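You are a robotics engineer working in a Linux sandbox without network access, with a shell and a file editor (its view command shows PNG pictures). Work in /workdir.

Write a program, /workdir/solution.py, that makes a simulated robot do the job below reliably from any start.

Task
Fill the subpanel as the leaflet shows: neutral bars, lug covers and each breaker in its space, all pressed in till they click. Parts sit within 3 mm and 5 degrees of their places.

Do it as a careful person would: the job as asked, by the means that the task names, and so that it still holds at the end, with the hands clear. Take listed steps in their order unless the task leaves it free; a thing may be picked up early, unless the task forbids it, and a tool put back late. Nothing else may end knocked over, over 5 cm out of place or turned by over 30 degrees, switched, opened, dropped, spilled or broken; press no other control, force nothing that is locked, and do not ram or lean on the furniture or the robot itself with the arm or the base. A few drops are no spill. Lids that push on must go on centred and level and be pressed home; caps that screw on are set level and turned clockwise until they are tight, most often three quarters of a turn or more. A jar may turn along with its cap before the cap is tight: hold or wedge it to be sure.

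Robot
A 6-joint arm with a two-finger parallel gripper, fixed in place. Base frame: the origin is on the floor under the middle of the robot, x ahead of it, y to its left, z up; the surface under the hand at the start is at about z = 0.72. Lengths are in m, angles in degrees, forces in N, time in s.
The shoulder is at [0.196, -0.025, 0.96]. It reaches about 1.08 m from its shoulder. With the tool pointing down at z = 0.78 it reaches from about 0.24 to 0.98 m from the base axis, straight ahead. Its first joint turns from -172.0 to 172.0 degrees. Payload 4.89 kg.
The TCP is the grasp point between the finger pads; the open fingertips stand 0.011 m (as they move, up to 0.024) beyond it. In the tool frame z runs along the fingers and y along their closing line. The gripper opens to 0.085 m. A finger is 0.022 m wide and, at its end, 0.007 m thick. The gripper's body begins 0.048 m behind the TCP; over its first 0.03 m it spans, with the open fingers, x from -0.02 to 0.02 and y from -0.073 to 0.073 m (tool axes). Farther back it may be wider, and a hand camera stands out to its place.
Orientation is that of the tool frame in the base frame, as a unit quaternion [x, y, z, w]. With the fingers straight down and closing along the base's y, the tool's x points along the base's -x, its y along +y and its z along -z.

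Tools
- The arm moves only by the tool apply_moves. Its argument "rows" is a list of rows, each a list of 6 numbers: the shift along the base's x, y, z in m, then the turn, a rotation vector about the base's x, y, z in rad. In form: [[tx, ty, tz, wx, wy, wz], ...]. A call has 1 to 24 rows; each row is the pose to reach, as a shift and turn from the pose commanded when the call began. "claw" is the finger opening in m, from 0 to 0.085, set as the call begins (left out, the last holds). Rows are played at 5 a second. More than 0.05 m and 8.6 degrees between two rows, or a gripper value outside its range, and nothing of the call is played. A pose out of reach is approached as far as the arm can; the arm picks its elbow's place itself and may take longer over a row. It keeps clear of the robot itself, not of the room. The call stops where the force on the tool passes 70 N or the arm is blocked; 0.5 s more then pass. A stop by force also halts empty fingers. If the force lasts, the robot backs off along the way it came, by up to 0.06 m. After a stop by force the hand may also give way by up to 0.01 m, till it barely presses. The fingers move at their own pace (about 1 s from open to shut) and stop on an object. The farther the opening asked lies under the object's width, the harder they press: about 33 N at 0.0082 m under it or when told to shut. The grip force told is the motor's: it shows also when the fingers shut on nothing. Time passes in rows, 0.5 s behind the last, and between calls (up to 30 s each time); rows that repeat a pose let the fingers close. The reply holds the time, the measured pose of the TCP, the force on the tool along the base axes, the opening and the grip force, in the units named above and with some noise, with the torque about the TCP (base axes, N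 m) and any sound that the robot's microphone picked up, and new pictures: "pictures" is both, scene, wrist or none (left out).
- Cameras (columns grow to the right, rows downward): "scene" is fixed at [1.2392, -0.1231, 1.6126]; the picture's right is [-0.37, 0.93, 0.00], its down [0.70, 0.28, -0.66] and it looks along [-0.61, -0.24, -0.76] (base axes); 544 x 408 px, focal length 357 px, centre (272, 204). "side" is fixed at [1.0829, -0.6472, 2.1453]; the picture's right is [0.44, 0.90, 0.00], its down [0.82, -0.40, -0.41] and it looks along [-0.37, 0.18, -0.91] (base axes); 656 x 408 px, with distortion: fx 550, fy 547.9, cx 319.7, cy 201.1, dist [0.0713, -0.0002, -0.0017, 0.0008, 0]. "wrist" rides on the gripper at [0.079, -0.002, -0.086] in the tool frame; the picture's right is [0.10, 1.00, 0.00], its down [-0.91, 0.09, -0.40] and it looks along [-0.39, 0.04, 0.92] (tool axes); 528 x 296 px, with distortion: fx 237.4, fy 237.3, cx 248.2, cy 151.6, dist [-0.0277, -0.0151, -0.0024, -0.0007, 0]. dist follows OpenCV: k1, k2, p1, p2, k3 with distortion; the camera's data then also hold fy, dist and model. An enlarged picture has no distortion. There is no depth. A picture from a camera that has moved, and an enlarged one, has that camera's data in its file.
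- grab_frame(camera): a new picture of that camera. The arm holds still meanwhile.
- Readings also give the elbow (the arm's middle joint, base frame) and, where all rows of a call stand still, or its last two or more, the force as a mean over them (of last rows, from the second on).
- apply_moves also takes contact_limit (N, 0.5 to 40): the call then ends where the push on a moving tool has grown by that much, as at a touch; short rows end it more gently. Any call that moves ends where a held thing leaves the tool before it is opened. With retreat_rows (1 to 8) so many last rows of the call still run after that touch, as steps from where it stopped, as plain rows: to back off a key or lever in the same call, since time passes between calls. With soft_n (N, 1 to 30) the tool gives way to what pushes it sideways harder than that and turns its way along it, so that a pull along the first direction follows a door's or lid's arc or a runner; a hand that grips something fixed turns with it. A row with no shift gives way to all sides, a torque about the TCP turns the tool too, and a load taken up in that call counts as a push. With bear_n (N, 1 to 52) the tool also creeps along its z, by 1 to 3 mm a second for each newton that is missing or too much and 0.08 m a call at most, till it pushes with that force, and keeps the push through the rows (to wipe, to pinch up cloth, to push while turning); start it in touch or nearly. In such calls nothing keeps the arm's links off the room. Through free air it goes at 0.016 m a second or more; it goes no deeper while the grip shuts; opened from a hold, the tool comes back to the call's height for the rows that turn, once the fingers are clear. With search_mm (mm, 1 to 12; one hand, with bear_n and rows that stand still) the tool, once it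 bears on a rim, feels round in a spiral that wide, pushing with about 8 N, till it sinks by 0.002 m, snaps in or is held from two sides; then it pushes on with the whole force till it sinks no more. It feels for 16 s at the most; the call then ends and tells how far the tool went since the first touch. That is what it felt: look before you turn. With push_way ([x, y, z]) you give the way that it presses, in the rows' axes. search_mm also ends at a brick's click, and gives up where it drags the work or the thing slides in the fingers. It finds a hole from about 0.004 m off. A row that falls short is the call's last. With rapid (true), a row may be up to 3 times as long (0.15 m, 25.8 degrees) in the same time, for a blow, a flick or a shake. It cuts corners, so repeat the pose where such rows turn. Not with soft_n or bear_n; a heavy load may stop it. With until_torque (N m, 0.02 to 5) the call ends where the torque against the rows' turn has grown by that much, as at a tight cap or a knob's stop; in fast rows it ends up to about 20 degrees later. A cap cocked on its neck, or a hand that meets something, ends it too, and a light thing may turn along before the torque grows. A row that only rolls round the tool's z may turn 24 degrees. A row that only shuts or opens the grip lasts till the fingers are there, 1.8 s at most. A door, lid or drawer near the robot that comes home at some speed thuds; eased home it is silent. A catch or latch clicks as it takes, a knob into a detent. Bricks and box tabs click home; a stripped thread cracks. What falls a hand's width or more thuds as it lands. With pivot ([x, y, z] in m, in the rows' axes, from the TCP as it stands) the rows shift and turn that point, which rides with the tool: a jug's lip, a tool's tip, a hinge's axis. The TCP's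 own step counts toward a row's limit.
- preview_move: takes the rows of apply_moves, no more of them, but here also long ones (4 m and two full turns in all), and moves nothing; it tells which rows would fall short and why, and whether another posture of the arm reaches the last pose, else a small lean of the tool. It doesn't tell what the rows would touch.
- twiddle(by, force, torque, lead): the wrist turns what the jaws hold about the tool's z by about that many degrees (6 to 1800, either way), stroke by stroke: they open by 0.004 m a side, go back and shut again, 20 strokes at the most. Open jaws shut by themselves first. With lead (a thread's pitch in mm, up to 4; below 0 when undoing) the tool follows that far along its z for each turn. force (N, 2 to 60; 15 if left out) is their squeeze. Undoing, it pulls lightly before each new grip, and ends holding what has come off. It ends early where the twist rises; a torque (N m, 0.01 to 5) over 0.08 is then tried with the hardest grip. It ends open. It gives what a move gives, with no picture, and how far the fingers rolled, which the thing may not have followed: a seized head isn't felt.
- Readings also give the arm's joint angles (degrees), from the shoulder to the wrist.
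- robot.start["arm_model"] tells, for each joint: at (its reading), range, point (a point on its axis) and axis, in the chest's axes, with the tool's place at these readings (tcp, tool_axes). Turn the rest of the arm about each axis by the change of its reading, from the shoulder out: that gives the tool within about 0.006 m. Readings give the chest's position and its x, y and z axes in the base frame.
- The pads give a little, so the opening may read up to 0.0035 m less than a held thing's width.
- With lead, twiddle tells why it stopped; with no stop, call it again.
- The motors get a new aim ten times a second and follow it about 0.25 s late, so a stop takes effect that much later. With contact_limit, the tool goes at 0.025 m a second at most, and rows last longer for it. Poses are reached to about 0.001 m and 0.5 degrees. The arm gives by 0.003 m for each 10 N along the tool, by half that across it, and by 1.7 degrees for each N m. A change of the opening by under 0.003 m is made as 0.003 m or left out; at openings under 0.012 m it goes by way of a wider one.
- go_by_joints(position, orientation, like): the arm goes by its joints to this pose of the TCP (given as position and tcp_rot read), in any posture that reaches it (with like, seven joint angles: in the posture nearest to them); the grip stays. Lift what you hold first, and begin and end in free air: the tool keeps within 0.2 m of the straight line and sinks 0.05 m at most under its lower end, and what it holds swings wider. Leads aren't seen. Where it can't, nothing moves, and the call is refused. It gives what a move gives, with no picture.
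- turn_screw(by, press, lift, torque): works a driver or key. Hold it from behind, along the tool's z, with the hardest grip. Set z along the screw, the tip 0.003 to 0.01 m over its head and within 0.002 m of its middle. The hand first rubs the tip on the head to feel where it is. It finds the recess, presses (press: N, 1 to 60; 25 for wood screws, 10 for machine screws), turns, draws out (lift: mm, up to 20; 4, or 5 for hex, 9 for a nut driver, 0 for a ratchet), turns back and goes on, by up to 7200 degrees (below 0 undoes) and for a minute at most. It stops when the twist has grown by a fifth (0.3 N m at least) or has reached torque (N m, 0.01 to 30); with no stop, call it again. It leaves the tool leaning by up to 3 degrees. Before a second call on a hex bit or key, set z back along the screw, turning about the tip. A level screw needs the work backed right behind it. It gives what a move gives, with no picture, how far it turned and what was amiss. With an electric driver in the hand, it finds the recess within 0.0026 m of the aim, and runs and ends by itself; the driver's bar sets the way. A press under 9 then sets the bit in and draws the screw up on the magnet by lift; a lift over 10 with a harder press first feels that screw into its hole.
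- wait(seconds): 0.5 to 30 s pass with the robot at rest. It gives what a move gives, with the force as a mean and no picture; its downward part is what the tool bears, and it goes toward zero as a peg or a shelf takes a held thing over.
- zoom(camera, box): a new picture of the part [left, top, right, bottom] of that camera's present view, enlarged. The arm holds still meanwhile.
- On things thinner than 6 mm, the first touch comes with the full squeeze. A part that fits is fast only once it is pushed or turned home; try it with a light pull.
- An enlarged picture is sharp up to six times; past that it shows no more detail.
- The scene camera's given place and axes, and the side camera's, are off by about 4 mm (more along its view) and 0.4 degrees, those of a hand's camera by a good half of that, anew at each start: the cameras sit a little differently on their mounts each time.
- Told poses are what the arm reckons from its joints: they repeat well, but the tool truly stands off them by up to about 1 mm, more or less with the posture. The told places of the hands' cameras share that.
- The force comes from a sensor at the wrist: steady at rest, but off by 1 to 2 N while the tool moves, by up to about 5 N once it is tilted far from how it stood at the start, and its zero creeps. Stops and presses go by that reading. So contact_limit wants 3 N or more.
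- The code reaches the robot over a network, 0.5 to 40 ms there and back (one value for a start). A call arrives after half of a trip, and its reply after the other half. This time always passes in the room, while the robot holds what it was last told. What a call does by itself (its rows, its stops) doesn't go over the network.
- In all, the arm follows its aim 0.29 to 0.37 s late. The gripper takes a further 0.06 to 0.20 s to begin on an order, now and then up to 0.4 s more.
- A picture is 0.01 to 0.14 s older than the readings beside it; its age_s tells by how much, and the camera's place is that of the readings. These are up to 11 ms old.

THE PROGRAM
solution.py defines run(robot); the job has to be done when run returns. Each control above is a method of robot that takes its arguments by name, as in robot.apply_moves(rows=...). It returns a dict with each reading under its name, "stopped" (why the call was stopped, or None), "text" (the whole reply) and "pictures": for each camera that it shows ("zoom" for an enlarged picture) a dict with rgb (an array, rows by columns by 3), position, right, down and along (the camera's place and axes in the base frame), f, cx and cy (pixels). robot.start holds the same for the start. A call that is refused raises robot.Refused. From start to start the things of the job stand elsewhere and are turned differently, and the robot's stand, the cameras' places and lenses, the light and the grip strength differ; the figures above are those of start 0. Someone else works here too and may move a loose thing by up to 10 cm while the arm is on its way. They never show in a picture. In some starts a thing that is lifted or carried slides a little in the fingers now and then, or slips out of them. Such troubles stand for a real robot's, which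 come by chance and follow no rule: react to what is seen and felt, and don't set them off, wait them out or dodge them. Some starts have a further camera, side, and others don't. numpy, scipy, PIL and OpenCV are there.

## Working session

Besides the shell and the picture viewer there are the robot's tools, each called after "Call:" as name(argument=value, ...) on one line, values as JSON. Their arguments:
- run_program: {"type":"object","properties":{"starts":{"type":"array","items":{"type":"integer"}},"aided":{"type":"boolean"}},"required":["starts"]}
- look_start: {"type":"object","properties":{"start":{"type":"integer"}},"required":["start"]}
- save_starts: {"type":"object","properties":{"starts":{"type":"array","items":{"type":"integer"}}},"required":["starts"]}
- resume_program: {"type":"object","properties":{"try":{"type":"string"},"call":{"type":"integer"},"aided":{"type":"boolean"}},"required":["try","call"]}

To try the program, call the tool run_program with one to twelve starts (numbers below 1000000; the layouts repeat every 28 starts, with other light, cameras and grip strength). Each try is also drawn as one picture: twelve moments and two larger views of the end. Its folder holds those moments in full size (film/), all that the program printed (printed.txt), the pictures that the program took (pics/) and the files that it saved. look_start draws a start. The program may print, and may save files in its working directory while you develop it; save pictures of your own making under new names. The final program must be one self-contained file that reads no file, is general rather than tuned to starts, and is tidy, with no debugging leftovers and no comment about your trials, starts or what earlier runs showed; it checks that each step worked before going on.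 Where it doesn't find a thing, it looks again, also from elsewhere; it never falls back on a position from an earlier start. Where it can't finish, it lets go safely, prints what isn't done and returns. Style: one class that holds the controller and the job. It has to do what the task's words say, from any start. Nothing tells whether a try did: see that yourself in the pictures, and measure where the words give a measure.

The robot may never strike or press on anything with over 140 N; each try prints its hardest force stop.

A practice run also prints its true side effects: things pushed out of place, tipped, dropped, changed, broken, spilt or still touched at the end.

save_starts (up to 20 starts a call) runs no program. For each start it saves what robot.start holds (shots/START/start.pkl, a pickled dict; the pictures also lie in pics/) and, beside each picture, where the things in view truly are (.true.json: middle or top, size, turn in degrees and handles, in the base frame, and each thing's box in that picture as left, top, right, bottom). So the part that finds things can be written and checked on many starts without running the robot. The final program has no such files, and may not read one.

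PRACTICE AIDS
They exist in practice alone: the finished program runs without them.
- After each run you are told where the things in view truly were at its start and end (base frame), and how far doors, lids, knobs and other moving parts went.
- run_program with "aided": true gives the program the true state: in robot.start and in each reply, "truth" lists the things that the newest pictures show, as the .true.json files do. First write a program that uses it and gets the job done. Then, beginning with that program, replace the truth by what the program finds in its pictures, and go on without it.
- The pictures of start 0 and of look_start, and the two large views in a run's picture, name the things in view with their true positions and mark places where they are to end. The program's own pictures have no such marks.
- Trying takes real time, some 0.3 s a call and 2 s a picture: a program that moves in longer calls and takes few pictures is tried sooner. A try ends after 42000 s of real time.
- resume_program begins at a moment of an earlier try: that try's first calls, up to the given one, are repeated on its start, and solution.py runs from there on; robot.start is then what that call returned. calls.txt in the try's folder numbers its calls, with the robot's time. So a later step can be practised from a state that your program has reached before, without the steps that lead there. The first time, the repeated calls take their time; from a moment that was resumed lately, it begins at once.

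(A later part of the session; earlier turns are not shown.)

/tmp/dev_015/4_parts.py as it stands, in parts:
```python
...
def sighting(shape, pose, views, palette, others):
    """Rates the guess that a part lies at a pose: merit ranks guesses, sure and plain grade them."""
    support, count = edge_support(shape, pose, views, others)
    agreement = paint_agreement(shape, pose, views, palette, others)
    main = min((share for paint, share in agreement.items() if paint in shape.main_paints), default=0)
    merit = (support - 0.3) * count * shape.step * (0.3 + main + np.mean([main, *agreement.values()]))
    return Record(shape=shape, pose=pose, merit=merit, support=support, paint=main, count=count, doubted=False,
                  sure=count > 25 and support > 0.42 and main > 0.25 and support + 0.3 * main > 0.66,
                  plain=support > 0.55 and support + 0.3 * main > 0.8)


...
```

```bash
cd /workdir && cat dev/8_job.py
```

```text
    # ---- reading the leaflet and finding the parts

    def measure_leaflet(self):
        """Fits the pose of the leaflet, over whose upper edge the arm has to reach."""
        sheet, views = self.panel @ LEAFLET, []
        for x in (-0.08, 0.08):
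            self.face(apply(sheet, [x, 0.16, 0]), unit(sheet[:3, 2] + 0.6 * Z + 2 * x * sheet[:3, 0]), 0.33,
                      (self.panel[:3, 1], -self.panel[:3, 1]))
            views += self.pictures("wrist", apply(sheet, corners(SHEET.bounds + [-0.02, 0.02])), MM)
        sheet = refine(SHEET, draw_in(SHEET, sheet, views, [], (8, 4, 2), LEVEL), views, (2, 1.5, 1.5), [], LEVEL)
        if edge_support(SHEET, sheet, views)[0] < 0.3:
            raise RuntimeError("the leaflet does not fit its pictures")
        self.leaflet = sheet

    def read_leaflet(self):
        """Reads which part goes where from the leaflet's drawing of the full panel."""
        sheet, headings = self.leaflet, (self.panel[:3, 1], -self.panel[:3, 1])
        grid = plane_grid(sheet, np.arange(80, 220, 0.25) * MM, np.arange(12, 116, 0.25) * MM)
        for rise, distance in ((1.2, 0.24), (0.6, 0.28), (2.0, 0.2)):
            self.face(grid.mean((0, 1)), unit(sheet[:3, 2] + rise * Z), distance, headings)
            view, = self.pictures("wrist", grid.reshape(-1, 3))
            seats = seats_for(read_spaces(sample(view.log, project(view, grid))))
            if seats:
                self.seats = [Record(shape=self.shape(kind), pose=self.panel @ shift(np.array(place) * self.scale * MM),
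                                     filled=False, clicked=False, tries=0) for kind, place in seats]
                self.grips = {kind: make_grips(self.shape(kind), self.bracket[:3, 3]) for kind in dict(seats)}
                return
        raise RuntimeError("the leaflet could not be read")

    def kinds(self):
        return [self.shape(kind) for kind in self.grips]

    def some_missing(self):
        return len(self.parts) < sum(not seat.filled for seat in self.seats)

    def forget(self, part):
        self.parts = [other for other in self.parts if other is not part]

    def place_of(self, thing):
        """The middle of a thing in the panel's frame."""
        return apply(inverse(self.panel) @ thing.pose, thing.shape.centre)

    def look_from(self, slopes, middle, half, distance, grain=None):
        """Pictures of a box from several sides, with the edges of the panel and its parts marked as known."""
        views = [view for slope in slopes for view in self.look_over(np.array(middle), half, slope, distance, grain)]
        fixed = [Record(shape=self.shape("panel"), pose=self.panel)] + [seat for seat in self.seats if seat.filled]
        for view, thing in itertools.product(views, fixed):
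            strike_edges(view.fresh, view, thing, self.furniture()[1:])
        return views

    def check_part(self, part, views):
        """Measures a part anew in pictures, or forgets it if they do not show it."""
        views = views_of(views, apply(part.pose, part.shape.centre))
        if views:
            found = settle(alike(part.shape, self.kinds()), part.pose, views, self.palette, self.bodies(part))
            vars(part).update(vars(found))
            if not found.sure:
                self.forget(part)

    def inspect(self, part):
        """Looks at a part closely from three sides."""
        axes = (inverse(self.panel) @ part.pose)[:3, :3]
        along = unit(axes[:2, 2 if abs(axes[2, 2]) < 0.7 else 0])
        across = along[::-1] * [-1, 1] * np.sign(along[0])
        half = length(part.shape.bounds[:, 1] - part.shape.centre) + 5 * MM
        self.check_part(part, self.look_from((0.6 * along, 0.45 * across, -0.6 * along), self.place_of(part),
                                             (half, half, 0), 0.21))

    def take_stock(self, views, region, barred):
        """Brings what is known of the loose parts in a region of the table up to date."""
        for part in self.parts:
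            if part is not self.held and inside(self.place_of(part)[None, :2], np.array([region]))[0]:
                self.check_part(part, views)
        if self.some_missing():
            bodies = self.bodies()
            rough = guesses(self.kinds(), views, self.palette, self.panel, region, self.things(), bodies, barred)
            found = find_parts(rough, self.kinds(), views, self.palette, bodies)
            self.parts = self.parts + found
            for part in found:
                if not part.plain or part.pose[2, 2] < 0.999 or part.pose[2, 3] > self.panel[2, 3] + 5 * MM:
                    self.inspect(part)

    def survey(self, barred):
        """Looks for the parts all over the table."""
        self.parts = []
        for side in (1, -1):
            slopes = (0, 0), (-0.35 * side, 0.15), (0.15 * side, 0.4)
            views = [view for y in (-0.07, 0.19)
                     for view in self.look_from(slopes, (side * 0.4, y, 0.01), (0.2, 0.15, 0), 0.38, 0.7 * MM)]
            xs = side * np.arange(0.25, 0.41, 0.02)
            grounds = dict(board=plane_grid(self.panel, xs, np.arange(-0.14, 0.15, 0.02)),
                           table=plane_grid(self.panel, 1.3 * xs, np.arange(0.2, 0.33, 0.02), -0.01))
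            self.palette = make_palette(self.grey, **{name: median_tint(views, grid.reshape(-1, 3), self.bodies())
                                                      for name, grid in grounds.items()})
            self.take_stock(views, (sorted((side * 0.2, side * 0.59)), (-0.21, 0.33)), barred)
        if self.some_missing():
            views = [view for x in (-0.11, 0.11) for view in self.look_from(
                ((-0.3, -0.1), (0.3, -0.1)), (x, -0.165, 0.01), (0.15, 0.06, 0), 0.28, 0.7 * MM)]
            self.take_stock(views, ((-0.24, 0.24), (-0.21, -0.12)), barred)

    def search(self, place, half):
        """Looks anew at what lies round a place in the panel's frame."""
        views = self.look_from(((-0.35, 0), (0, 0.3), (0.35, 0), (0, -0.15)), (*place[:2], 0.01), (half, half, 0),
                               0.2 + half, 0.7 * MM)
        region = np.clip(place[:2, None] + np.array([-1, 1]) * (half - 0.02), TABLE[:, :1], TABLE[:, 1:])
        self.take_stock(views, region, [])

    def search_everywhere(self):
        self.survey([(self.panel, self.shape("panel").bounds[None])])
        for x, y in itertools.product((-0.12, 0.12, 0.34, -0.34, 0.5, -0.5), (-0.07, 0.1)):
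            if self.some_missing():
                self.search(np.array([x, y]), 0.16)

    # ---- planning

    def way_out(self, tool, shape, pose, holding=True):
        """Poses from a grip on a part up along the pads, till hand and load are clear of all parts."""
        way, heights = unit(Z - tool[2, 1] * tool[:3, 1]), apply(pose, corners(shape.bounds))[:, 2]
        lowest = min(apply(tool, all_corners(self.hand(0.04)))[:, 2].min(), heights.min() if holding else np.inf)
        rise = max(self.panel[2, 3] + CRUISE, heights.max() + 12 * MM) - lowest
        return shift(np.outer(np.linspace(0, rise / way[2], 9), way)) @ tool

    def opening_at(self, take, pose, solids, margin):
        """The opening with which the hand gets at a part at that pose and away from it, or None."""
        shape = take.part.shape
        way, own = self.way_out(pose @ take.hold, shape, pose), make_solids([(pose, shape.boxes)])
        if (box_gaps(way[:1], self.hand(take.width), solids, margin).min() < margin
                or self.arm_gaps(way[::4], solids).min() < min(margin, 0)):
            return None
        lifted = box_gaps(way @ inverse(take.hold), shape.boxes, solids, 0)
        if lifted[1:].min() < lifted[0] - 1.5 * MM:
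            return None
        for opening in np.minimum(take.width + np.array([20, 12, 6]) * MM, OPEN):
            if (box_gaps(way, self.hand(opening, take.width), solids, margin).min() >= margin
                    and box_gaps(way[1:], self.hand(opening), own, MM).min() >= min(margin, MM)):
                return opening
        return None

    def takes(self, part, pose, costs, solids, margin, most=np.inf):
        """The ways to take a part that lies at a pose, the cheapest first and one of each family."""
        grips, done = self.grips[part.shape.kind], set()
        tools = pose @ grips.holds
        costs = costs + np.where(abs(tools[:, 2, 1]) < 0.72, lean_cost(-tools[:, 2, 2], 80), np.inf)
        usable = np.flatnonzero(costs < most)
        if len(usable):
            costs[usable] += self.arm_costs(tools[usable], solids)
        for index in np.argsort(costs)[:np.sum(costs < most)]:
            if grips.families[index] not in done:
                take = Record(part=part, hold=grips.holds[index], width=grips.widths[index], resting=grips.resting[index])
                take.opening = self.opening_at(take, pose, solids, margin)
                if take.opening:
                    done.add(grips.families[index])
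                    yield take

    def easiest(self, take, goals, solids, margin, most=np.inf, prices=0):
        """Those of the goals at which the part can be put down when held so, the easiest first."""
        costs = self.arm_costs(goals @ take.hold, solids)
        return (goals[index] for index in np.argsort(costs + prices)
                if costs[index] < most and self.opening_at(take, goals[index], solids, margin))

    def table_goals(self, part, up):
        """Poses for a part on the bare table with that way up, and prices for lack of room and for the way."""
        cell, floor = 5 * MM, -BOARD_THICKNESS * self.scale * MM
        xs, ys = (np.arange(low + 0.025, high - 0.025, cell) for low, high in TABLE)
        free = height_map(self.bodies(part), self.panel, xs, ys) < floor + MM
        room = cv2.distanceTransform(np.pad(np.uint8(free), 1), cv2.DIST_L2, 5)[1:-1, 1:-1].ravel() * cell
        points, goals, prices = plane_grid(self.panel, xs, ys, floor).reshape(-1, 3), [], []
        costs = np.where(room > 0.04, 3 * length(points - part.pose[:3, 3]) - 40 * np.minimum(room, 0.08), np.inf)
        while len(goals) < 10 and np.isfinite(costs).any():
            goals.append(resting_poses(part.shape, up, points[costs.argmin()]))
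            prices.append(np.full(len(goals[-1]), costs.min()))
            costs[length(points - points[costs.argmin()]) < 0.06] = np.inf
        return np.concatenate(goals), np.concatenate(prices)

    def seating_costs(self, seat, solids):
        """For each grip, what it costs to put a part into a seat with it."""
        grips = self.grips[seat.shape.kind]
        costs, usable = grips.seating.copy(), np.isfinite(grips.seating)
        costs[usable] += np.min([self.arm_costs(goal @ grips.holds[usable], solids) for goal in seat_poses(seat)], 0)
        return costs

    def can_carry(self, take, goal):
        shape = take.part.shape
        start, end = (self.way_out(pose @ take.hold, shape, pose)[-1] for pose in (take.part.pose, goal))
        load = [(np.eye(4), self.hand(take.width)), (inverse(take.hold), shape.boxes)]
        return self.route(start, end, load, self.no_go(take.part)) is not None

    def to_seat(self, part, seat, margin):
        """A move that takes a part straight into its seat, or None."""
        solids = make_solids(self.bodies(part))
        for take in self.takes(part, part.pose, self.seating_costs(seat, solids), solids, margin):
            for room in (5 * MM, 0.8 * MM):
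                for goal in self.easiest(take, seat_poses(seat), solids, room):
                    if self.can_carry(take, goal):
                        return lambda: self.pick(take) and self.insert(goal, seat)
        return None

    def to_table(self, part, turns, margin):
        """A move that sets a part down where it needs that many more turns and can be taken for them, or None."""
        grips, needed, solids = self.grips[part.shape.kind], turns_needed(part.shape.kind), make_solids(self.bodies(part))
        seat = min((seat for seat in self.seats if seat.shape is part.shape), key=lambda seat: seat.filled)
        sequels = self.seating_costs(seat, solids), grips.resting[:, needed < turns].min(1, initial=np.inf)
        ups = np.flatnonzero(needed == turns)
        for take in self.takes(part, part.pose, grips.resting[:, ups].min(1), solids, margin):
            up = ups[take.resting[ups].argmin()]
            goals, prices = self.table_goals(part, up)
            goals = list(itertools.islice(self.easiest(take, goals, solids, 1.5 * MM, 3, prices), 40))
            for sequel in sequels:
                most = np.min(sequel + lean_cost(-grips.holds[:, :3, 2] @ UPS[up], 80)) + 6
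                good = (goal for goal in goals if next(self.takes(part, goal, sequel, solids, 2.5 * MM, most), None))
                for goal in itertools.islice(good, 4):
                    if self.can_carry(take, goal):
                        return lambda: self.pick(take) and self.set_down(goal)
        return None

    def to_open_ground(self, part):
        """A move that drags a low part by the fingertips to where it can be gripped, or None."""
        shape, solids = part.shape, make_solids(self.bodies(part))
        tops = apply(part.pose, shape.skin[shape.normals @ UPS[way_up(part.pose)] > 0.9])
        if np.ptp(corners(shape.bounds) @ UPS[way_up(part.pose)]) > 0.055:
            return None
        heights = (tops - part.pose[:3, 3]) @ part.pose[:3, :3] @ UPS[way_up(part.pose)]
        tops, (holds, costs) = tops[heights > heights.max() - 2 * MM], fingertip_holds()
        tops = tops[::1 + len(tops) // 50]
        touches = (shift(tops)[:, None] @ holds).reshape(-1, 4, 4)
        costs = np.add.outer(150 * length(tops - tops.mean(0)), costs).ravel() + self.arm_costs(touches, solids)
        touches = touches[np.argsort(costs)[:min(np.isfinite(costs).sum(), 1500)]]
        touches = touches[box_gaps(touches, self.hand(0), solids, 3 * MM) >= 3 * MM][:100:5]
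        resting = self.grips[shape.kind].resting.min(1)
        for distance, heading in itertools.product((0.04, 0.07, 0.11, 0.16), range(0, 360, 15)):
            way = distance * turn(Z, heading) @ X
            steps = shift(np.outer(np.linspace(0, 1, 9), way))
            gaps, end = box_gaps(shift(2 * MM * Z) @ steps @ part.pose, shape.boxes, solids, 0), steps[-1] @ part.pose
            place = apply(inverse(self.panel) @ end, shape.centre)
            if (gaps.min() > gaps[0] - MM and inside(place[None, :2], TABLE[None] + [0.055, -0.055])[0] and len(touches)
                    and next(self.takes(part, end, resting, solids, 2.5 * MM, resting.min() + 16), None)):
                for touch in touches:
                    sinking = shift(np.outer(np.linspace(0, -0.012, 9), Z)) @ steps @ touch
                    path = np.concatenate([steps @ touch, self.way_out(touch, shape, part.pose, holding=False)])
                    if (self.arm_gaps(np.concatenate([path, sinking]), solids).min() > 0
                            and box_gaps(path, self.hand(0), solids, 3 * MM).min() >= 3 * MM):
                        return lambda: self.drag(part, touch, way)
        return None

    def moves(self, seat):
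        """The moves to try for a seat: into it, nearer to upright, to a better place, a neighbour out of the way."""
        def turns(part):
            return turns_needed(part.shape.kind)[way_up(part.pose)]

        def distance(thing, other):
            return length(self.place_of(thing) - self.place_of(other))

        margins = 2.5 * MM, MM
        strays = [part for part in self.parts
                  if inside(self.place_of(part)[None, :2], self.shape("panel").bounds[None, :2])[0]]
        fitting = sorted((part for part in self.parts if part.shape is seat.shape),
                         key=lambda part: turns(part) + distance(part, seat))
        for group in (strays, fitting):
            for margin, part in itertools.product(margins, group):
                yield part.shape is seat.shape and self.to_seat(part, seat, margin)
                yield from (self.to_table(part, fewer, margin) for fewer in range(turns(part)))
            for margin, part in itertools.product(margins, group):
                yield self.to_table(part, turns(part), margin)
            yield from map(self.to_open_ground, group)
            for margin, part in itertools.product(margins, group):
                yield from (self.to_table(part, more, margin) for more in range(turns(part) + 1, 3))
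        for part in fitting:
            for other in sorted(self.parts, key=lambda other: distance(other, part))[1:]:
                if distance(other, part) < 0.13:
                    yield from (self.to_table(other, count, margin) for margin in margins for count in range(3))
```

```bash
cd /workdir && cat dev/9_job.py; cat dev/x_full.py dev/rec.py dev/build.py tools/mock.py
```

```text
    # ---- handling the parts

    def holding_at(self, pose):
        """The tool's pose at which the held part has that pose."""
        return pose @ inverse(self.held.grip)

    def look_again(self, part):
        place = self.place_of(part)
        self.inspect(part)
        if all(other is not part for other in self.parts):
            self.astray = place

    def approach(self, part, tool, opening):
        """Brings the hand over a part and tells whether that still lies where it was seen."""
        self.set_claw(opening)
        self.travel(self.way_out(tool, part.shape, part.pose, holding=False)[-1])
        before = part.pose
        views = self.pictures("wrist", apply(before, corners(part.shape.bounds + [-0.015, 0.015])))
        found = refit(part.shape, before, views, self.palette, self.bodies(part), FLAT)
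        if found.support > 0.45 and apart(part.shape, found.pose, before) < 4 * MM:
            part.pose = found.pose
        elif not part.looked_twice:
            self.look_again(part)
            part.looked_twice = apart(part.shape, before, part.pose) < 2 * MM
            return False
        part.looked_twice, self.astray = False, self.place_of(part)
        return True

    def drag(self, part, touch, way):
        """Sets the shut fingertips on a part and draws it along."""
        if self.approach(part, touch, 0):
            if not self.slide(shift(-6 * MM * Z) @ touch, 4 * MM, contact_limit=5):
                raise RuntimeError("the fingertips did not meet the part")
            self.slide(shift(way) @ self.aim, max(length(way) / 20, 3 * MM), bear_n=7, push_way=[0, 0, -1])
            self.lift_clear()
            self.forget(part)
            self.astray += way @ self.panel[:3, :3]

    def pick(self, take):
        """Takes a part as planned; tells whether it was still in its place."""
        part = take.part
        if not self.approach(part, part.pose @ take.hold, take.opening):
            return False
        tool = part.pose @ take.hold
        if self.slide(tool, contact_limit=7) and length(motion(self.tool, tool)[:3]) > 3 * MM:
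            raise RuntimeError("the fingers met something on their way to the part")
        self.set_claw(0)
        if abs(self.reading["width"] - take.width) > 3 * MM:
            self.set_claw(take.opening)
            raise RuntimeError("the fingers did not close on the part")
        self.held, self.astray, part.grip, part.width = part, None, inverse(take.hold), take.width
        self.slide(self.way_out(tool, part.shape, part.pose)[-1], 0.01)
        self.measure_grip()
        return True

    def measure_grip(self):
        """Measures how the held part sits between the pads."""
        part, tool = self.held, self.tool
        pose, freedom = tool @ part.grip, np.kron(np.eye(2), tool[:3, :3])[:, [0, 2, 4, 1, 5]]
        views = self.pictures("wrist", apply(pose, corners(part.shape.bounds + [-0.01, 0.01])))
        found = refit(part.shape, pose, views, self.palette, self.bodies(), freedom)
        if found.support < 0.45 or abs(self.reading["width"] - part.width) > 3 * MM:
            raise RuntimeError("the part does not sit in the fingers as it should")
        part.grip = inverse(tool) @ found.pose

    def carry(self, goal):
        """Brings the held part over a goal."""
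        self.travel(self.way_out(self.holding_at(goal), self.held.shape, goal)[-1])
        self.measure_grip()

    def opening_for(self, goal):
        """The opening with which the held part can be let go just over a goal."""
        take, solids = Record(part=self.held, hold=inverse(self.held.grip), width=self.held.width), make_solids(self.bodies())
        for margin in (3 * MM, MM, -0.5 * MM):
            if opening := self.opening_at(take, shift(2.5 * MM * Z) @ goal, solids, margin):
                return opening
        raise RuntimeError("held so, the part cannot be put there")

    def let_go(self, opening):
        part = self.held
        part.pose, self.held = self.tool @ part.grip, None
        self.set_claw(opening)
        self.slide(self.way_out(self.tool, part.shape, part.pose, holding=False)[-1], 0.01)

    def set_down(self, goal):
        """Puts the held part on the table."""
        part = self.held
        self.carry(goal)
        opening, tool = self.opening_for(goal), self.holding_at(goal)
        if self.slide(shift(8 * MM * Z) @ tool, contact_limit=6):
            self.astray = apply(inverse(self.panel), goal[:3, 3])
            raise RuntimeError("something lies where the part was to be set down")
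        self.slide(shift(-6 * MM * Z) @ tool, MM, contact_limit=4)
        self.let_go(opening)
        part.pose = goal

    def put_away(self):
        """Gets rid of a held part whose move went wrong, on a free spot of the table."""
        part, solids = self.held, make_solids(self.bodies())
        take = Record(part=part, hold=inverse(part.grip), width=self.reading["width"])
        part.pose = self.tool @ part.grip
        for height, up in itertools.product((0, 0.01), np.argsort(UPS @ take.hold[:3, 2])[:2]):
            goals, prices = self.table_goals(part, up)
            if self.astray is not None:
                prices += 10 * (length(goals[:, :3, 3] - apply(self.panel, self.astray)) < 0.1)
            for goal in itertools.islice(self.easiest(take, shift(height * Z) @ goals, solids, MM, 3, prices), 8):
                tool = self.holding_at(goal)
                above = self.way_out(tool, part.shape, goal)[-1]
                if self.route(self.tool, above, self.load(), self.no_go()) is not None:
                    self.travel(above)
                    self.slide(shift(-0.02 * Z) @ tool, 3 * MM, contact_limit=5)
                    self.let_go(self.opening_at(take, goal, solids, MM))
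                    return self.look_again(part)
        raise RuntimeError("there is no room to put the part down")

    def sight_seat(self, goal):
        """A goal in the panel, corrected by a picture of the panel around it."""
        shape, held = self.shape("panel"), (self.tool @ self.held.grip, self.held.shape.bounds[None] + [-2 * MM, 2 * MM])
        views = self.pictures("wrist", apply(goal, corners([(-0.09, 0.09), (-0.09, 0.09), (0, 0)])), 0.45 * MM)
        others = [held] + [(thing.pose, thing.shape.boxes + [-MM, MM]) for thing in self.things()]
        seen = refine(shape, self.panel, views, (2, 1.5, 1, 1, 0.7, 0.7), others, LEVEL) @ inverse(self.panel) @ goal
        return seen if apart(self.held.shape, seen, goal) < 2.5 * MM else goal

    def press(self, home, most, unloaded):
        """Pushes down ever harder toward the tool's pose home, then eases off.

        Tells whether a click was heard, or the push reached its most with the tool at home.
        """
        start, firm = self.tool, False
        while not (self.caught or firm) and length(motion(self.aim, self.tool)[:3]) < 0.045:
            left = motion(self.tool, home)
            if left[2] > 3 * MM or length(left[:2]) > 3.5 * MM:
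                break
            step = np.r_[0.15 * MM * (self.force - unloaded)[:2], -2 * MM, 0.7 * motion(self.tool, start)[3:]]
            try:
                self.command([step] * 3)
            except RuntimeError:
                if not self.caught:
                    raise
            firm = (self.force - unloaded)[2] > most
        self.slide(self.tool)
        return self.caught or (firm and self.tool[2, 3] < home[2, 3] + 2 * MM)

    def insert(self, goal, seat):
        """Lowers the held part into its seat, feeling round if it meets the rim, and presses it in.

        A bar or a cover would slide in the fingers under the full push: it may have to be pressed again.
        """
        part, breaker = self.held, seat.shape.kind in POLES
        entry = ENTRIES["breaker" if breaker else seat.shape.kind] * seat.shape.size
        gate, aside = shift((entry + 4 * MM) * Z), shift(3 * MM * breaker * self.panel[:3, 0])
        self.carry(aside @ goal)
        self.opening_for(goal)
        self.slide(self.way_out(self.holding_at(aside @ goal), part.shape, goal)[-1])
        self.astray = self.place_of(seat)
        if self.slide(self.holding_at(gate @ aside @ goal), contact_limit=6):
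            raise RuntimeError("something lies over the seat")
        goal, self.caught = self.sight_seat(goal), False
        for offset in np.array([(0, 0), (0, 0), (0.8, 0), (0, 1), (0, -1), (-0.8, 0)]) * MM:
            self.measure_grip()
            opening, home = self.opening_for(goal), self.holding_at(goal @ shift([*offset, 0]))
            self.slide(gate @ home)
            unloaded = self.force
            self.slide(shift(-2 * MM * Z) @ home, 1.5 * MM, contact_limit=5)
            if self.tool[2, 3] - home[2, 3] < entry - 2 * MM:
                if self.press(home, 58 if breaker else 27, unloaded) or not breaker:
                    break
            self.slide(shift((entry + 4 * MM + home[2, 3] - self.tool[2, 3]) * Z) @ self.tool)
        else:
            raise RuntimeError("the part does not go into its seat")
        seat.filled, seat.clicked, self.astray = True, self.caught or breaker, None
        self.forget(part)
        self.let_go(opening)

    def press_home(self, seat):
        """Presses a part that sits in its seat: a breaker held by its head, the others with the shut fingertips."""
        shape, solids = seat.shape, make_solids(self.bodies(seat))
        if shape.kind in POLES:
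            width, costs = np.ptp(shape.boxes[1, 1]), 0
            holds = frame(turn(Z, [0, 180]) @ DOWN, (shape.boxes[1, 2, 0] + MM + fingertip(width)) * Z)
            opening, beyond = width + 8 * MM, 0
        else:
            holds, costs = fingertip_holds()
            holds, opening, beyond = shift(shape.bounds[2, 1] * Z) @ holds, 0, 3 * MM
        tools = seat.pose @ holds
        blocked = box_gaps(tools, self.hand(opening), solids) < 0.5 * MM
        home = tools[np.argmin(3 * costs + self.arm_costs(tools, solids) + 100 * blocked)]
        above = self.way_out(home, shape, seat.pose, holding=False)[-1]
        self.set_claw(opening)
        self.travel(above)
        unloaded, self.caught = self.force, False
        self.slide(shift(-beyond * Z) @ home, 3 * MM, contact_limit=5)
        if opening:
            self.set_claw(0)
        seat.filled = seat.clicked = self.press(home, 56, unloaded)
        if not seat.filled:
            self.astray = self.place_of(seat)
        if opening:
            self.set_claw(opening)
        self.slide(above)

    def check_seats(self):
        """Looks whether each part sits in its place; one that does not seem to has to be pressed again."""
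        views = [view for x in (-0.09, 0.09) for slope in ((-0.3, -0.15), (0.3, 0.1))
                 for view in self.look_over(np.array([x, 0, 0.06]), (0.11, 0.12, 0), slope, 0.27, 0.6 * MM)]
        for seat in self.seats:
            if seat.filled:
                near = views_of(views, apply(seat.pose, seat.shape.centre))
                pose = refine(seat.shape, seat.pose, near, (3, 2, 1.5, 1, 1), self.bodies(seat), LEVEL)
                found = sighting(seat.shape, pose, near, self.palette, self.bodies(seat))
                seat.clicked &= found.sure and apart(seat.shape, pose, seat.pose) < 3 * MM

    # ---- the whole job

    def lift_clear(self):
        """Lifts the hand over all parts: straight up, or else slanting toward the panel."""
        for slant in (0, 0, 0.03, 0.08):
            tool = self.tool
            lowest = min(apply(tool @ pose, all_corners(boxes))[:, 2].min() for pose, boxes in self.load())
            rise = max(self.panel[2, 3] + CRUISE + 0.025 - lowest, 0.015) * Z
            with contextlib.suppress(RuntimeError):
                self.slide(shift(rise + slant * unit(motion(tool, self.panel)[:3] * [1, 1, 0])) @ tool, 0.01)
                return

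    def attempt(self, step, *arguments):
        """Takes a step and tells whether it worked. If not, lifts the hand and notes if it has lost its part."""
        try:
            step(*arguments)
            return True
        except (RuntimeError, self.robot.Refused) as error:
            print(f"Trying again: {error}")
        place = apply(inverse(self.panel), self.tool[:3, 3])
        self.lift_clear()
        if self.held and self.reading["width"] < 5 * MM:
            self.forget(self.held)
            self.held, self.astray = None, place
        return False

    def advance(self, seat):
        """Takes the next step toward filling a seat."""
        if self.held:
            self.put_away()
        elif self.astray is not None:
            place, self.astray = self.astray, None
            self.search(place, 0.16)
            if self.some_missing():
                self.search_everywhere()
        elif seat.filled:
            self.press_home(seat)
        elif move := next(filter(None, self.moves(seat)), None):
            move()
        else:
            seat.tries += MOST_TRIES // 2
            self.search_everywhere()

    def fill_seats(self):
        """Works on the seats in the leaflet's order."""
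        for seat in self.seats:
            seat.tries = 0
        while seat := next((seat for seat in self.seats if not seat.clicked and seat.tries < MOST_TRIES), None):
            seat.tries += 1
            self.attempt(self.advance, seat)

    def withdraw(self):
        """Lets go of what is still held and takes the hand away from the work."""
        if self.held:
            self.put_away()
        self.face(self.panel[:3, 3], Z, 0.38)

    def work(self):
        """Does the job; gives a list of what is not done."""
        if not self.sight_panel():
            return ["everything: the panel was not found"]
        for step in (self.measure_panel, self.measure_leaflet, self.read_leaflet, self.search_everywhere):
            if not any(self.attempt(step) for _ in range(3)):
                return [f"everything: {step.__name__.replace('_', ' ')} failed"]
        for _ in range(3):
            self.fill_seats()
            if self.attempt(self.check_seats) and all(seat.clicked for seat in self.seats):
                break
        clear = any(self.attempt(self.withdraw) for _ in range(3))
        return [f"part {number} of the leaflet ({seat.shape.kind}) is not pressed into its place"
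                for number, seat in enumerate(self.seats, 1) if not seat.clicked] + ["the hand is not clear"] * (not clear)


def run(robot):
    for item in Job(robot).work():
        print(f"Not done: {item}")
def _six(T): return '(%s|%s)'%(' '.join('%.1f'%v for v in T[:3,3]*1000),' '.join('%.1f'%v for v in np.degrees(spin_of(T[:3,:3]))))
def _lean(T): return np.degrees(np.arccos(np.clip(-T[2,2],-1,1)))
def _wrap(name,before=None,after=None):
    f=getattr(Job,name)
    def g(self,*a,**k):
        old=getattr(self,'tag',''); self.tag=name
        try:
            b=before(self,*a,**k) if before else None
            r=f(self,*a,**k)
            if after: after(self,b,r,*a,**k)
            return r
        except RuntimeError as e:
            if name in('advance','measure_panel','measure_leaflet','read_leaflet','survey','check_seats'): note('ERR',str(e)[:90],[fr.name for fr in _tb.extract_tb(e.__traceback__) if fr.name not in('g','advance','follow','command')],(apply(inverse(self.panel),self.tool[:3,3])*1000).round())
            raise
        finally: self.tag=old
    setattr(Job,name,g)
_LAST={}; _FITS=open('fits.pkl','wb')
_refit=refit
def refit(shape,pose,views,palette,others,freedom):
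    r=_refit(shape,pose,views,palette,others,freedom); _LAST['r']=r; _LAST['p']=pose
    _pk.dump(dict(kind=shape.kind,pose=pose,views=[v.index for v in views],others=others,freedom=freedom,found=r.pose,support=r.support),_FITS); _FITS.flush()
    c=shift(shape.centre); note('    fit',_J[0].tag,shape.kind,'sup %.2f n%d'%(r.support,r.count),_six(inverse(pose@c)@r.pose@c),'w%.1f'%(_J[0].reading['width']*1000),_true(shape,r.pose))
    return r
def _true(shape,pose):
    T=_J[0].robot.truth
    if not T: return ''
    T=T['things'] if isinstance(T,dict) else T
    d=[(np.array(t['centre'])-apply(pose,shape.centre))@pose[:3,:3]*1000 for t in T if 'centre' in t]
    return 'true '+str(min(d,key=length).round(1)) if d else ''
def _parts(j,*a,**k): note(j.tag,len(j.parts),'parts of',sum(not s.filled for s in j.seats),' '.join('%s^%d@%d,%d'%(p.shape.kind[:2],way_up(p.pose),*(j.place_of(p)[:2]*100)) for p in j.parts if p.pose[2,2]<.99)); _snap(j)
def _snap(j,*a):
    _pk.dump(dict(call=_N[0],view=_N[1],parts=[(p.shape.kind,p.pose) for p in j.parts],seats=[(s.filled,s.clicked) for s in j.seats],held=j.held and (j.held.shape.kind,j.held.grip,j.held.width),reading={k:v for k,v in j.reading.items() if k!='pictures'},astray=j.astray),_SN); _SN.flush()
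_SN=open('snaps.pkl','wb')
for _n in('measure_panel','measure_leaflet','measure_grip','approach','check_seats'): _wrap(_n)
_wrap('read_leaflet',None,lambda j,*a:(note('scale %.3f'%j.scale,''.join(s.shape.kind[0] for s in j.seats)),dump_state(j)))
_wrap('survey',None,lambda j,*a:(_parts(j),dump_state(j)))
for _n in('search','inspect'): _wrap(_n,_snap,_parts)
_wrap('advance',_snap)
_wrap('pick',lambda j,m:note('PICK',m.part.shape.kind,'up',way_up(m.part.pose),(j.place_of(m.part)*1000).round(),'lean %.0f w%.0f+%.0f gap %.0f'%(_lean(m.part.pose@m.hold),m.width*1000,(m.opening-m.width)*1000,_gap(j,m.part.pose@m.hold))))
def _gap(j,T): return min(30,1000*(j.arm_gaps(T[None],make_solids(j.bodies()))[0]+j.least_gap))
_wrap('set_down',lambda j,g:note('DOWN up',way_up(g),(apply(inverse(j.panel),g[:3,3])*1000).round(),'lean %.0f gap %.0f'%(_lean(j.holding_at(g)),_gap(j,j.holding_at(g)))))
_wrap('drag',lambda j,p,t,w:note('DRAG',p.shape.kind,(j.place_of(p)*1000).round(),'by',(w@j.panel[:3,:2]*1000).round(),'lean %.0f gap %.0f'%(_lean(t),_gap(j,t))))
_wrap('sight_seat',None,lambda j,b,r,g:note('    seat',_six(inverse(g)@r)))
_wrap('put_away',lambda j,*a:note('PUT AWAY'))
_wrap('press_home',lambda j,s:note('PRESS HOME',s.shape.kind),lambda j,b,r,s:note('   ->',s.filled,s.clicked))
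def _ins(j,g,s): j.goal=g; note('SEAT lean %.0f gap %.0f'%(_lean(j.holding_at(g)),_gap(j,j.holding_at(g))))
def _ins2(j,b,r,g,s): j.goal=None; note('   -> clicked',s.clicked)
_wrap('insert',_ins,_ins2)
_cmd=Job.command
def _c(j,rows,**k):
    r=_cmd(j,rows,**k)
    if getattr(j,'tag','')=='insert' and j.held:
        P=inverse(j.goal)@j.tool@j.held.grip
        if P[2,3]<.025 and length(P[:2,3])<.01: note('      at',_six(P),'F',(j.force@j.goal[:3,:3]).round(),'T' if r else '','snap'*j.caught)
    if getattr(j,'tag','')=='press_home': note('      at',(apply(inverse(j.panel),j.tool[:3,3])*1000).round(1),'F',j.force.round(),'T' if r else '','snap'*j.caught)
    return r
Job.command=_c
_J=[None]
def print(*a): pass
def run(robot):
    j=_J[0]=Job(Rec(robot))
    try: note('LEFT',j.work())
    except Exception: note(_tb.format_exc()); _print('crashed')
    note('END',j.robot.spent,'t',j.reading['t']); _print(sum(s.clicked for s in j.seats),'clicked')
# ======== dev recorder ========
import pickle as _pk, time as _time, traceback as _tb
np.set_printoptions(precision=2,suppress=True,linewidth=200)
_LOG=open('log.txt','w',buffering=1); _T0=_time.time(); _V=open('views.pkl','wb'); _N=[0,0]
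_print=print
def note(*a): _print(f'[{_time.time()-_T0:.0f}s c{_N[0]} v{_N[1]}]',*a,file=_LOG)
class Rec:
    def __init__(s,r): s.r=r; s.start=r.start; s.Refused=r.Refused; s.spent=0; s.truth=None
    def __getattr__(s,n):
        def f(**k):
            t=_time.time(); _N[0]+=1
            r=getattr(s.r,n)(**k); s.spent+=_time.time()-t
            if r.get('truth') is not None: s.truth=r['truth']
            if n=='apply_moves':
                x=[l for l in r['text'].split('\n') if l.split(':')[0] not in('t','position','tcp_rot','force','mean force','moment','width','grip_force','joint angles','elbow','chest position','chest axes','stops so far','hardest press of base, trunk or arm so far',"joints allow a turn about the tool's z of")]
                x=[l[:110] for l in x if 'as was asked' not in l and l!='heard: snap']
                if x: note('   !',x,r['force'])
            return r
        return f
_zoom=Job.zoom
def _z(self,camera,box):
    v=_zoom(self,camera,box); v.index=_N[1]; _N[1]+=1
    _pk.dump(dict(png=cv2.imencode('.png',v.rgb.astype(np.uint8))[1],told=v.pose@inverse(self.mounts[camera]),camera=camera,f=v.f,centre=v.centre,blinds=v.blinds,tool=self.tool,width=self.reading['width'],call=_N[0],tag=getattr(self,'tag',''),truth=self.robot.truth),_V); _V.flush()
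    return v
Job.zoom=_z
def dump_state(j,name='state.pkl'):
    _pk.dump(dict(start=j.robot.start,**{k:v for k,v in vars(j).items() if k not in('robot','cameras','grips') and not callable(v)}),open(name,'wb'))
"""build.py [dev|final|lib] [extra files]"""
import sys,glob
mode=sys.argv[1]
src=''.join(open(f).read() for f in sorted(glob.glob('/workdir/dev/[1-9]*_*.py')))
open('/workdir/dev/lib.py','w').write(src)
if mode=='dev': src+='\n\n'+open('/workdir/dev/rec.py').read()+''.join('\n'+open(f).read() for f in sys.argv[2:])
if mode!='lib': open('/workdir/solution.py','w').write(src)
"""kinematic mock: runs fill_seats of the dev build with vision stubbed. mock.py starts.."""
import sys,os,pickle,time,re,importlib.util
sys.path.insert(0,'/workdir/tools')
from lg import brief,quiet
import t_plan,numpy as np
def one(s):
    os.makedirs(f'/tmp/mock{s}',exist_ok=True); os.chdir(f'/tmp/mock{s}')
    sp=importlib.util.spec_from_file_location('sol','/workdir/solution.py'); M=importlib.util.module_from_spec(sp); sp.loader.exec_module(M)
    j0=t_plan.setup(s)
    class R:
        start=j0.robot.start; Refused=KeyError
        def apply_moves(r,rows,claw=None,contact_limit=None,**k):
            rows=np.array(rows); d=np.diff(np.vstack([np.zeros(6),rows]),axis=0); Q=M.spin(np.vstack([np.zeros(3),rows[:,3:]]))
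            assert len(rows)<=24 and M.length(d[:,:3]).max()<.05 and M.angle_between(Q[1:],Q[:-1]).max()<8.6,(len(rows),d)
            T=j.aim; T=M.frame(M.spin(rows[-1,3:])@T[:3,:3],T[:3,3]+rows[-1,:3]); w=j.reading['width']; txt=''
            if claw is not None: w=claw or (r.move.width if j.tag=='pick' else 0)
            if sys._getframe(4).f_code.co_name=='press': txt='heard: snap'; T=j.tool
            return dict(j.reading,position=T[:3,3],tcp_rot=M.Rotation.from_matrix(T[:3,:3]).as_quat(),width=w,text=txt,stopped='as much as was asked' if j.tag=='drag' and contact_limit else None)
    r=R(); j=M._J[0]=M.Job(M.Rec(r))
    for k,v in vars(j0).items():
        if k!='robot': setattr(j,k,v)
    T=j.panel@M.frame(M.DOWN,[.3,0,.2]); j.reading=dict(j.reading,position=T[:3,3],tcp_rot=M.Rotation.from_matrix(T[:3,:3]).as_quat())
    j.aim=j.tool; j.tag=''
    for p in j.parts: p.looked_twice=False
    dr=M.Job.drag
    def drag(j,p,t,w): dr(j,p,t,w); p.pose=M.shift(w)@p.pose; j.parts.append(p)
    M.Job.drag=drag; M.Job.some_missing=lambda j:False
    pk=M.Job.pick
    def pick(j,m): r.move=m; return pk(j,m)
    sd=M.Job.set_down
    def set_down(j,g): p=j.held; sd(j,g); p.pose=g
    M.Job.pick=pick; M.Job.set_down=set_down; M.Job.pictures=lambda *a:[]; M.refine=lambda sh,p,*a:p
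    M.refit=lambda sh,p,*a:M.Record(pose=p,support=1,sure=True)
    M.Job.search=M.Job.check_part=lambda *a:None; M.Job.search_everywhere=lambda j:M.note('NOMOVE')
    t=time.time(); j.fill_seats(); j.withdraw(); out=[]
    for l in open('log.txt'):
        if re.search('PICK|DOWN|SEAT|DRAG',l): out.append(brief(l))
        elif 'ERR' in l: out.append('<%s>'%re.sub("[',]",'',l.split('ERR ')[1].strip())[-70:])
        elif 'NOMOVE' in l or 'AWAY' in l: out.append(l.split()[-1])
    print(s,'%d/%d %.0fs c%d'%(sum(x.clicked for x in j.seats),len(j0.parts),time.time()-t,M._N[0]),quiet(' '.join(k+('x%d'%n if (n:=len(list(g)))>1 else '') for k,g in M.itertools.groupby(out)))[:700],flush=True)
if __name__=='__main__':
    for s in sys.argv[1:]: one(int(s))
```

```bash
cd /workdir && sed -i 's/count=count, doubted=False,/count=count, looked_twice=False,/' dev/4_parts.py && cat tools/t_plan.py tools/lg.py tools/ed.py tools/dv.py tools/lay.py && grep -E "PICK|DOWN|DRAG|SEAT|ERR" /tmp/mock23/log.txt | head -12
```

```text
import sys; sys.path.insert(0,'/workdir/tools')
from dv import *
def setup(s):
    if s in SURVEYS:
        S=state(f'011_start{s}'); S['panel']=shift(S['scale']*MM*Z)@S['panel']; j=job(S); j.leaflet=j.panel@LEAFLET
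        found=pickle.load(open(f'/workdir/runs/011_start{s}/found.pkl','rb'))
    else:
        S=state(f'013_start{s}'); j=job(S); found=[(p.shape.kind,p.pose) for p in j.parts]
    j.shapes={}
    seats=seats_for([dict(o='orange',r='red',w='white',b='blue',g='green')[c] for c in 'oorrwbbrbwrbgg'])
    j.seats=[Record(shape=j.shape(k),pose=j.panel@shift(np.array(p)*j.scale*MM),filled=False,clicked=False) for k,p in seats]
    j.grips={k:make_grips(j.shape(k),j.bracket[:3,3]) for k in dict(seats)}
    j.parts=[Record(shape=j.shape(k),pose=P) for k,P in found]
    j.parts=[p for p in j.parts if j.place_of(p)[2]<.045]
    return j
lean=lambda T:np.degrees(np.arccos(np.clip(-T[2,2],-1,1)))
"""lg.py run.. : unusual events;  lg.py run c0 c1 : all lines of these calls"""
import sys,re
def short(l):
    l=re.sub(r'^\[\d+s c(\d+) v(\d+)\]',r'\1/\2',l.strip()); l=re.sub(r'np.int64|array|[\'"]|,(?= )|\.(?=[ \]])','',l); l=re.sub(r'\[ +','[',re.sub(' +',' ',l))
    l=l.replace('stopped in row','row').replace('; the commanded pose is now the measured one','').replace(' _c]',']').replace('the force on the tool passed its limit at','FORCE').replace('out of reach approached as far as the arm can:','REACH').replace('the held thing left the tool','SLIP')
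    return re.sub(r'\(the readings are from af[^\[\]]*','',l)[:150]
def brief(l):
    l=short(l).split(' ',1)[1]
    l=re.sub(r' \[(\S+) (\S+) \S+\]',lambda m:'@%d,%d'%(float(m[1])/10,float(m[2])/10),l)
    l=re.sub(r'PICK (\w\w)\w*',r'\1',l); l=re.sub(r' lean [012]\b| gap (30|2\d)|\+20','',l)
    return l.replace(' up ','^').replace(' lean ','L').replace(' gap ','g').replace(' w','w').replace('DOWN','>').replace('SEAT','>S')
def quiet(s): return re.sub(r'(^| )\w\w\^2@-?\d+,-?\d+w\d+(\+12)?>S(?= |$)','.',s.replace(' >','>'))
if __name__=='__main__':
  if len(sys.argv)>2 and sys.argv[2].isdigit():
    for l in open(f'/workdir/runs/{sys.argv[1]}/log.txt'):
        m=re.match(r'\[\d+s c(\d+)',l)
        if m and int(sys.argv[2])<=int(m[1])<=int(sys.argv[3]): print(short(l))
  else:
    for run in sys.argv[1:]:
        seen={}; out=[]; run=run.rstrip('/').split('/')[-1]
        for l in open(f'/workdir/runs/{run}/log.txt'):
            if not l.strip() or re.search(r'  at |  fit |  seat |clicked True|\] inspect|! \[.(stopped|heard: thud.,)|\^\^|~~|LEFT \[\]|bbccorrwbbrbwrbg',l): continue
            if re.search('PICK|DOWN|SEAT|DRAG',l): out.append(brief(l)); continue
            k=re.sub(r'[-\d.\s]','',l)[:45]; seen[k]=seen.get(k,0)+1
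            if seen[k]<=3: out.append('{%s}'%re.sub(r'(parts of \d+).*',r'\1',short(l)).replace(' parts of ','/'))
        print(run,quiet(' '.join(out))[:2200],{k[3:25]:n for k,n in seen.items() if n>3} or '')
def edit(p,*pairs):
    """edit('7_job.py',old,new,...); old may be (start,end) = from start up to (not including) end"""
    s=open('/workdir/dev/'+p).read()
    for a,b in zip(pairs[::2],pairs[1::2]):
        if isinstance(a,tuple):
            assert s.count(a[0])==1,(s.count(a[0]),a[0]); i=s.index(a[0]); a=s[i:s.index(a[1],i+1) if a[1] else None]
        assert s.count(a)==1,(s.count(a),a)
        s=s.replace(a,b)
    open('/workdir/dev/'+p,'w').write(s)
"""dev helpers: load recorded views, draw overlays"""
import pickle,sys,time
sys.path.insert(0,'/workdir/dev');sys.path.insert(0,'/workdir/tools')
from lib import *
from truth import truth
from mont import mont
np.set_printoptions(precision=2,suppress=True,linewidth=200)
def raw(run):
    out=[]
    with open(f'/workdir/runs/{run}/views.pkl','rb') as f:
        while True:
            try: out.append(pickle.load(f))
            except Exception: return out
def state(run): return pickle.load(open(f'/workdir/runs/{run}/state.pkl','rb'))
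def toview(d,mounts=None):
    rgb=cv2.imdecode(d['png'],1); T=d['told']
    v=make_view(dict(rgb=rgb,right=T[:3,0],down=T[:3,1],along=T[:3,2],position=T[:3,3],f=d['f'],cx=d['centre'][0]+.5,cy=d['centre'][1]+.5),d['camera'])
    if mounts: v.pose=v.pose@mounts[d['camera']]
    v.blinds=d['blinds']; v.tag=d['tag']; v.tool=d['tool']; v.width=d['width']
    return v
def draw(v,items,g=.75,z=1,others=()):
    im=(255*(v.rgb[...,::-1]/255)**g).astype(np.uint8).copy()
    if z!=1: im=cv2.resize(im,None,fx=z,fy=z,interpolation=cv2.INTER_CUBIC)
    for it in items:
        sh,P=it[:2]; col=it[2] if len(it)>2 else (0,255,0)
        c=seen_edges(v,sh,P,others)
        for p in (project(v,apply(P,sh.edges[c]))+.5)*z-.5: cv2.circle(im,(int(p[0]*8),int(p[1]*8)),5,col,-1,cv2.LINE_AA,3)
    return im
def save(ims,cols,scale=1,name='a'): cv2.imwrite(f'/workdir/view/{name}.png',mont(ims,cols,scale))
SURVEYS=(4,5,8,9,12,15,21,23,24,27)
def survey(s,tags=('survey','front')):
    r=f'011_start{s}'; S=state(r); S['panel']=shift(S['scale']*MM*Z)@S['panel']
    return S,[toview(d,S['mounts']) for d in raw(r) if d['tag'].startswith(tags)]
def stops(V): return [list(g) for _,g in itertools.groupby(V,lambda v:tuple(np.round(v.tool[:3,3],2)))]
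def ortho(W,P,xs,ys,h=0):
    G=plane_grid(P,xs,ys,h); out=np.zeros(G.shape,np.float32)
    for v in W:
        p=project(v,G); m=in_picture(v,p); out[m]=sample(v.rgb,p)[m]
    return out
def job(S):
    j=Job(Record(start=S['start'],Refused=KeyError))
    for k,v in S.items():
        if k!='start': setattr(j,k,v)
    return j
def palette(s,j,V):
    _,P=survey(s,('panel',)); sh=j.shape('panel'); B=j.bodies()
    grey=median_tint(P,apply(j.panel,sh.skin[(sh.paints=='steel')&(sh.skin[:,2]<.005)&(sh.normals[:,2]>.9)]),B)
    xs=np.r_[np.arange(.25,.41,.02),-np.arange(.25,.41,.02)]
    return make_palette(grey,board=median_tint(V,plane_grid(j.panel,xs,np.arange(-.14,.15,.02)).reshape(-1,3),B),table=median_tint(V,plane_grid(j.panel,xs*1.3,np.arange(.2,.33,.02),-.013).reshape(-1,3),B))
def crops(V,sh,P,n=4,size=.06,px=260,over=True,g=.75):
    c=apply(P,sh.centre); out=[]
    W=sorted([v for v in V if in_picture(v,project(v,c),25)],key=lambda v:-np.min(np.r_[project(v,c),v.extent-project(v,c)]))
    W=[min(T,key=W.index) for T in stops([v for v in V if any(v is w for w in W)])] if 0 else W
    for v in W[:n]:
        r=size*pixels_per_metre(v,c); m=project(v,c); z=px/2/r
        im=cv2.warpAffine((255*(v.rgb[...,::-1]/255)**g).astype(np.uint8),np.array([[z,0,px/2-z*m[0]],[0,z,px/2-z*m[1]]]),(px,px),flags=cv2.INTER_CUBIC)
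        if over:
            for p in (project(v,apply(P,sh.edges[seen_edges(v,sh,P)]))-m)*z+px/2: cv2.circle(im,(int(p[0]*8),int(p[1]*8)),4,(0,255,0),-1,cv2.LINE_AA,3)
        out.append(im)
    return out+[np.zeros((px,px,3),np.uint8)]*(n-len(out))
def stream(run,name):
    out=[]
    with open(f'/workdir/runs/{run}/{name}.pkl','rb') as f:
        while True:
            try: out.append(pickle.load(f))
            except Exception: return out
def at_call(run,c):
    """the job as at the first snapshot from call c on"""
    d=next(d for d in stream(run,'snaps') if d['call']>=c); j=job(state(run)); j.reading=d['reading']; j.shapes={}
    j.parts=[Record(shape=j.shape(k),pose=P,looked_twice=False) for k,P in d['parts']]
    for s,(f,k) in zip(j.seats,d['seats']): s.filled,s.clicked,s.shape=f,k,j.shape(s.shape.kind)
    j.grips={k:make_grips(j.shape(k),j.bracket[:3,3]) for k in {s.shape.kind:0 for s in j.seats}}; j.snap=d
    return j
def fit_pics(run,idx,z=1):
    R=raw(run); j=job(state(run)); F={f['views'][0]:f for f in stream(run,'fits') if f['views']}
    return [draw(toview(R[i],j.mounts),[(j.shape(F[i]['kind']),F[i]['found'])] if i in F else [],z=z) for i in idx]
"""approximate layouts from truth files"""
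import sys; sys.path.insert(0,'/workdir/tools')
from dv import *
C=pickle.load(open('/workdir/tools/coarse.pkl','rb'))
SL=np.array([(g*x,y) for g in(1,-1) for x,y in[(283,0),(355,0),(414.5,0),(270,-112),(330,-112),(389.5,-112)]])*MM@[1,1j]
def layout(s):
    S=pickle.load(open(f'/workdir/shots/{s}/start.pkl','rb')); j=job(dict(start=S)); T=truth(s)
    up=[t for t in T if t['kind'] in POLES and t['tilt']==0]; c=np.array([t['centre'] for t in up]); p=c[:,:2]@[1,1j]
    a=complex(*C[s][0][:2,0])*C[s][2]; b=complex(*C[s][0][:2,3])
    for lim in(.04,.02,.008,.004):
        d=abs(p[:,None]-(a*SL+b)); k=d.min(1)<lim; q=SL[d.argmin(1)][k]
        a,b=np.linalg.lstsq(np.c_[q,np.ones(len(q))],p[k],rcond=None)[0]
    j.scale=abs(a); j.panel=frame(turn(Z,np.degrees(np.angle(a))),[b.real,b.imag,np.median(c[:,2])-.0341*j.scale]); j.leaflet=j.panel@LEAFLET
    return j,T,k.sum()
[3s c0 v0] PICK bar up 1 [278. 111.   5.] lean 15 w17+20 gap 30
[3s c5 v0] DOWN up 0 [492. 281.  33.] lean 75 gap 30
[3s c11 v0] PICK bar up 0 [500. 277.  33.] lean 75 w11+20 gap 30
[3s c17 v0] SEAT lean 15 gap 30
[7s c27 v0] DRAG bar [-319.  141.    6.] by [ 36. -17.] lean 15 gap 30
[11s c33 v0] DRAG bar [-283.  124.    6.] by [-30.  26.] lean 15 gap 30
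[14s c38 v0] DRAG bar [-314.  150.    6.] by [ 30. -26.] lean 15 gap 30
[18s c43 v0] DRAG bar [-283.  124.    6.] by [-30.  26.] lean 15 gap 30
[22s c48 v0] DRAG bar [-314.  150.    6.] by [ 30. -26.] lean 15 gap 30
[25s c53 v0] DRAG bar [-283.  124.    6.] by [-30.  26.] lean 15 gap 30
[29s c58 v0] DRAG bar [-314.  150.    6.] by [ 30. -26.] lean 15 gap 30
[33s c63 v0] DRAG bar [-283.  124.    6.] by [-30.  26.] lean 15 gap 30
```

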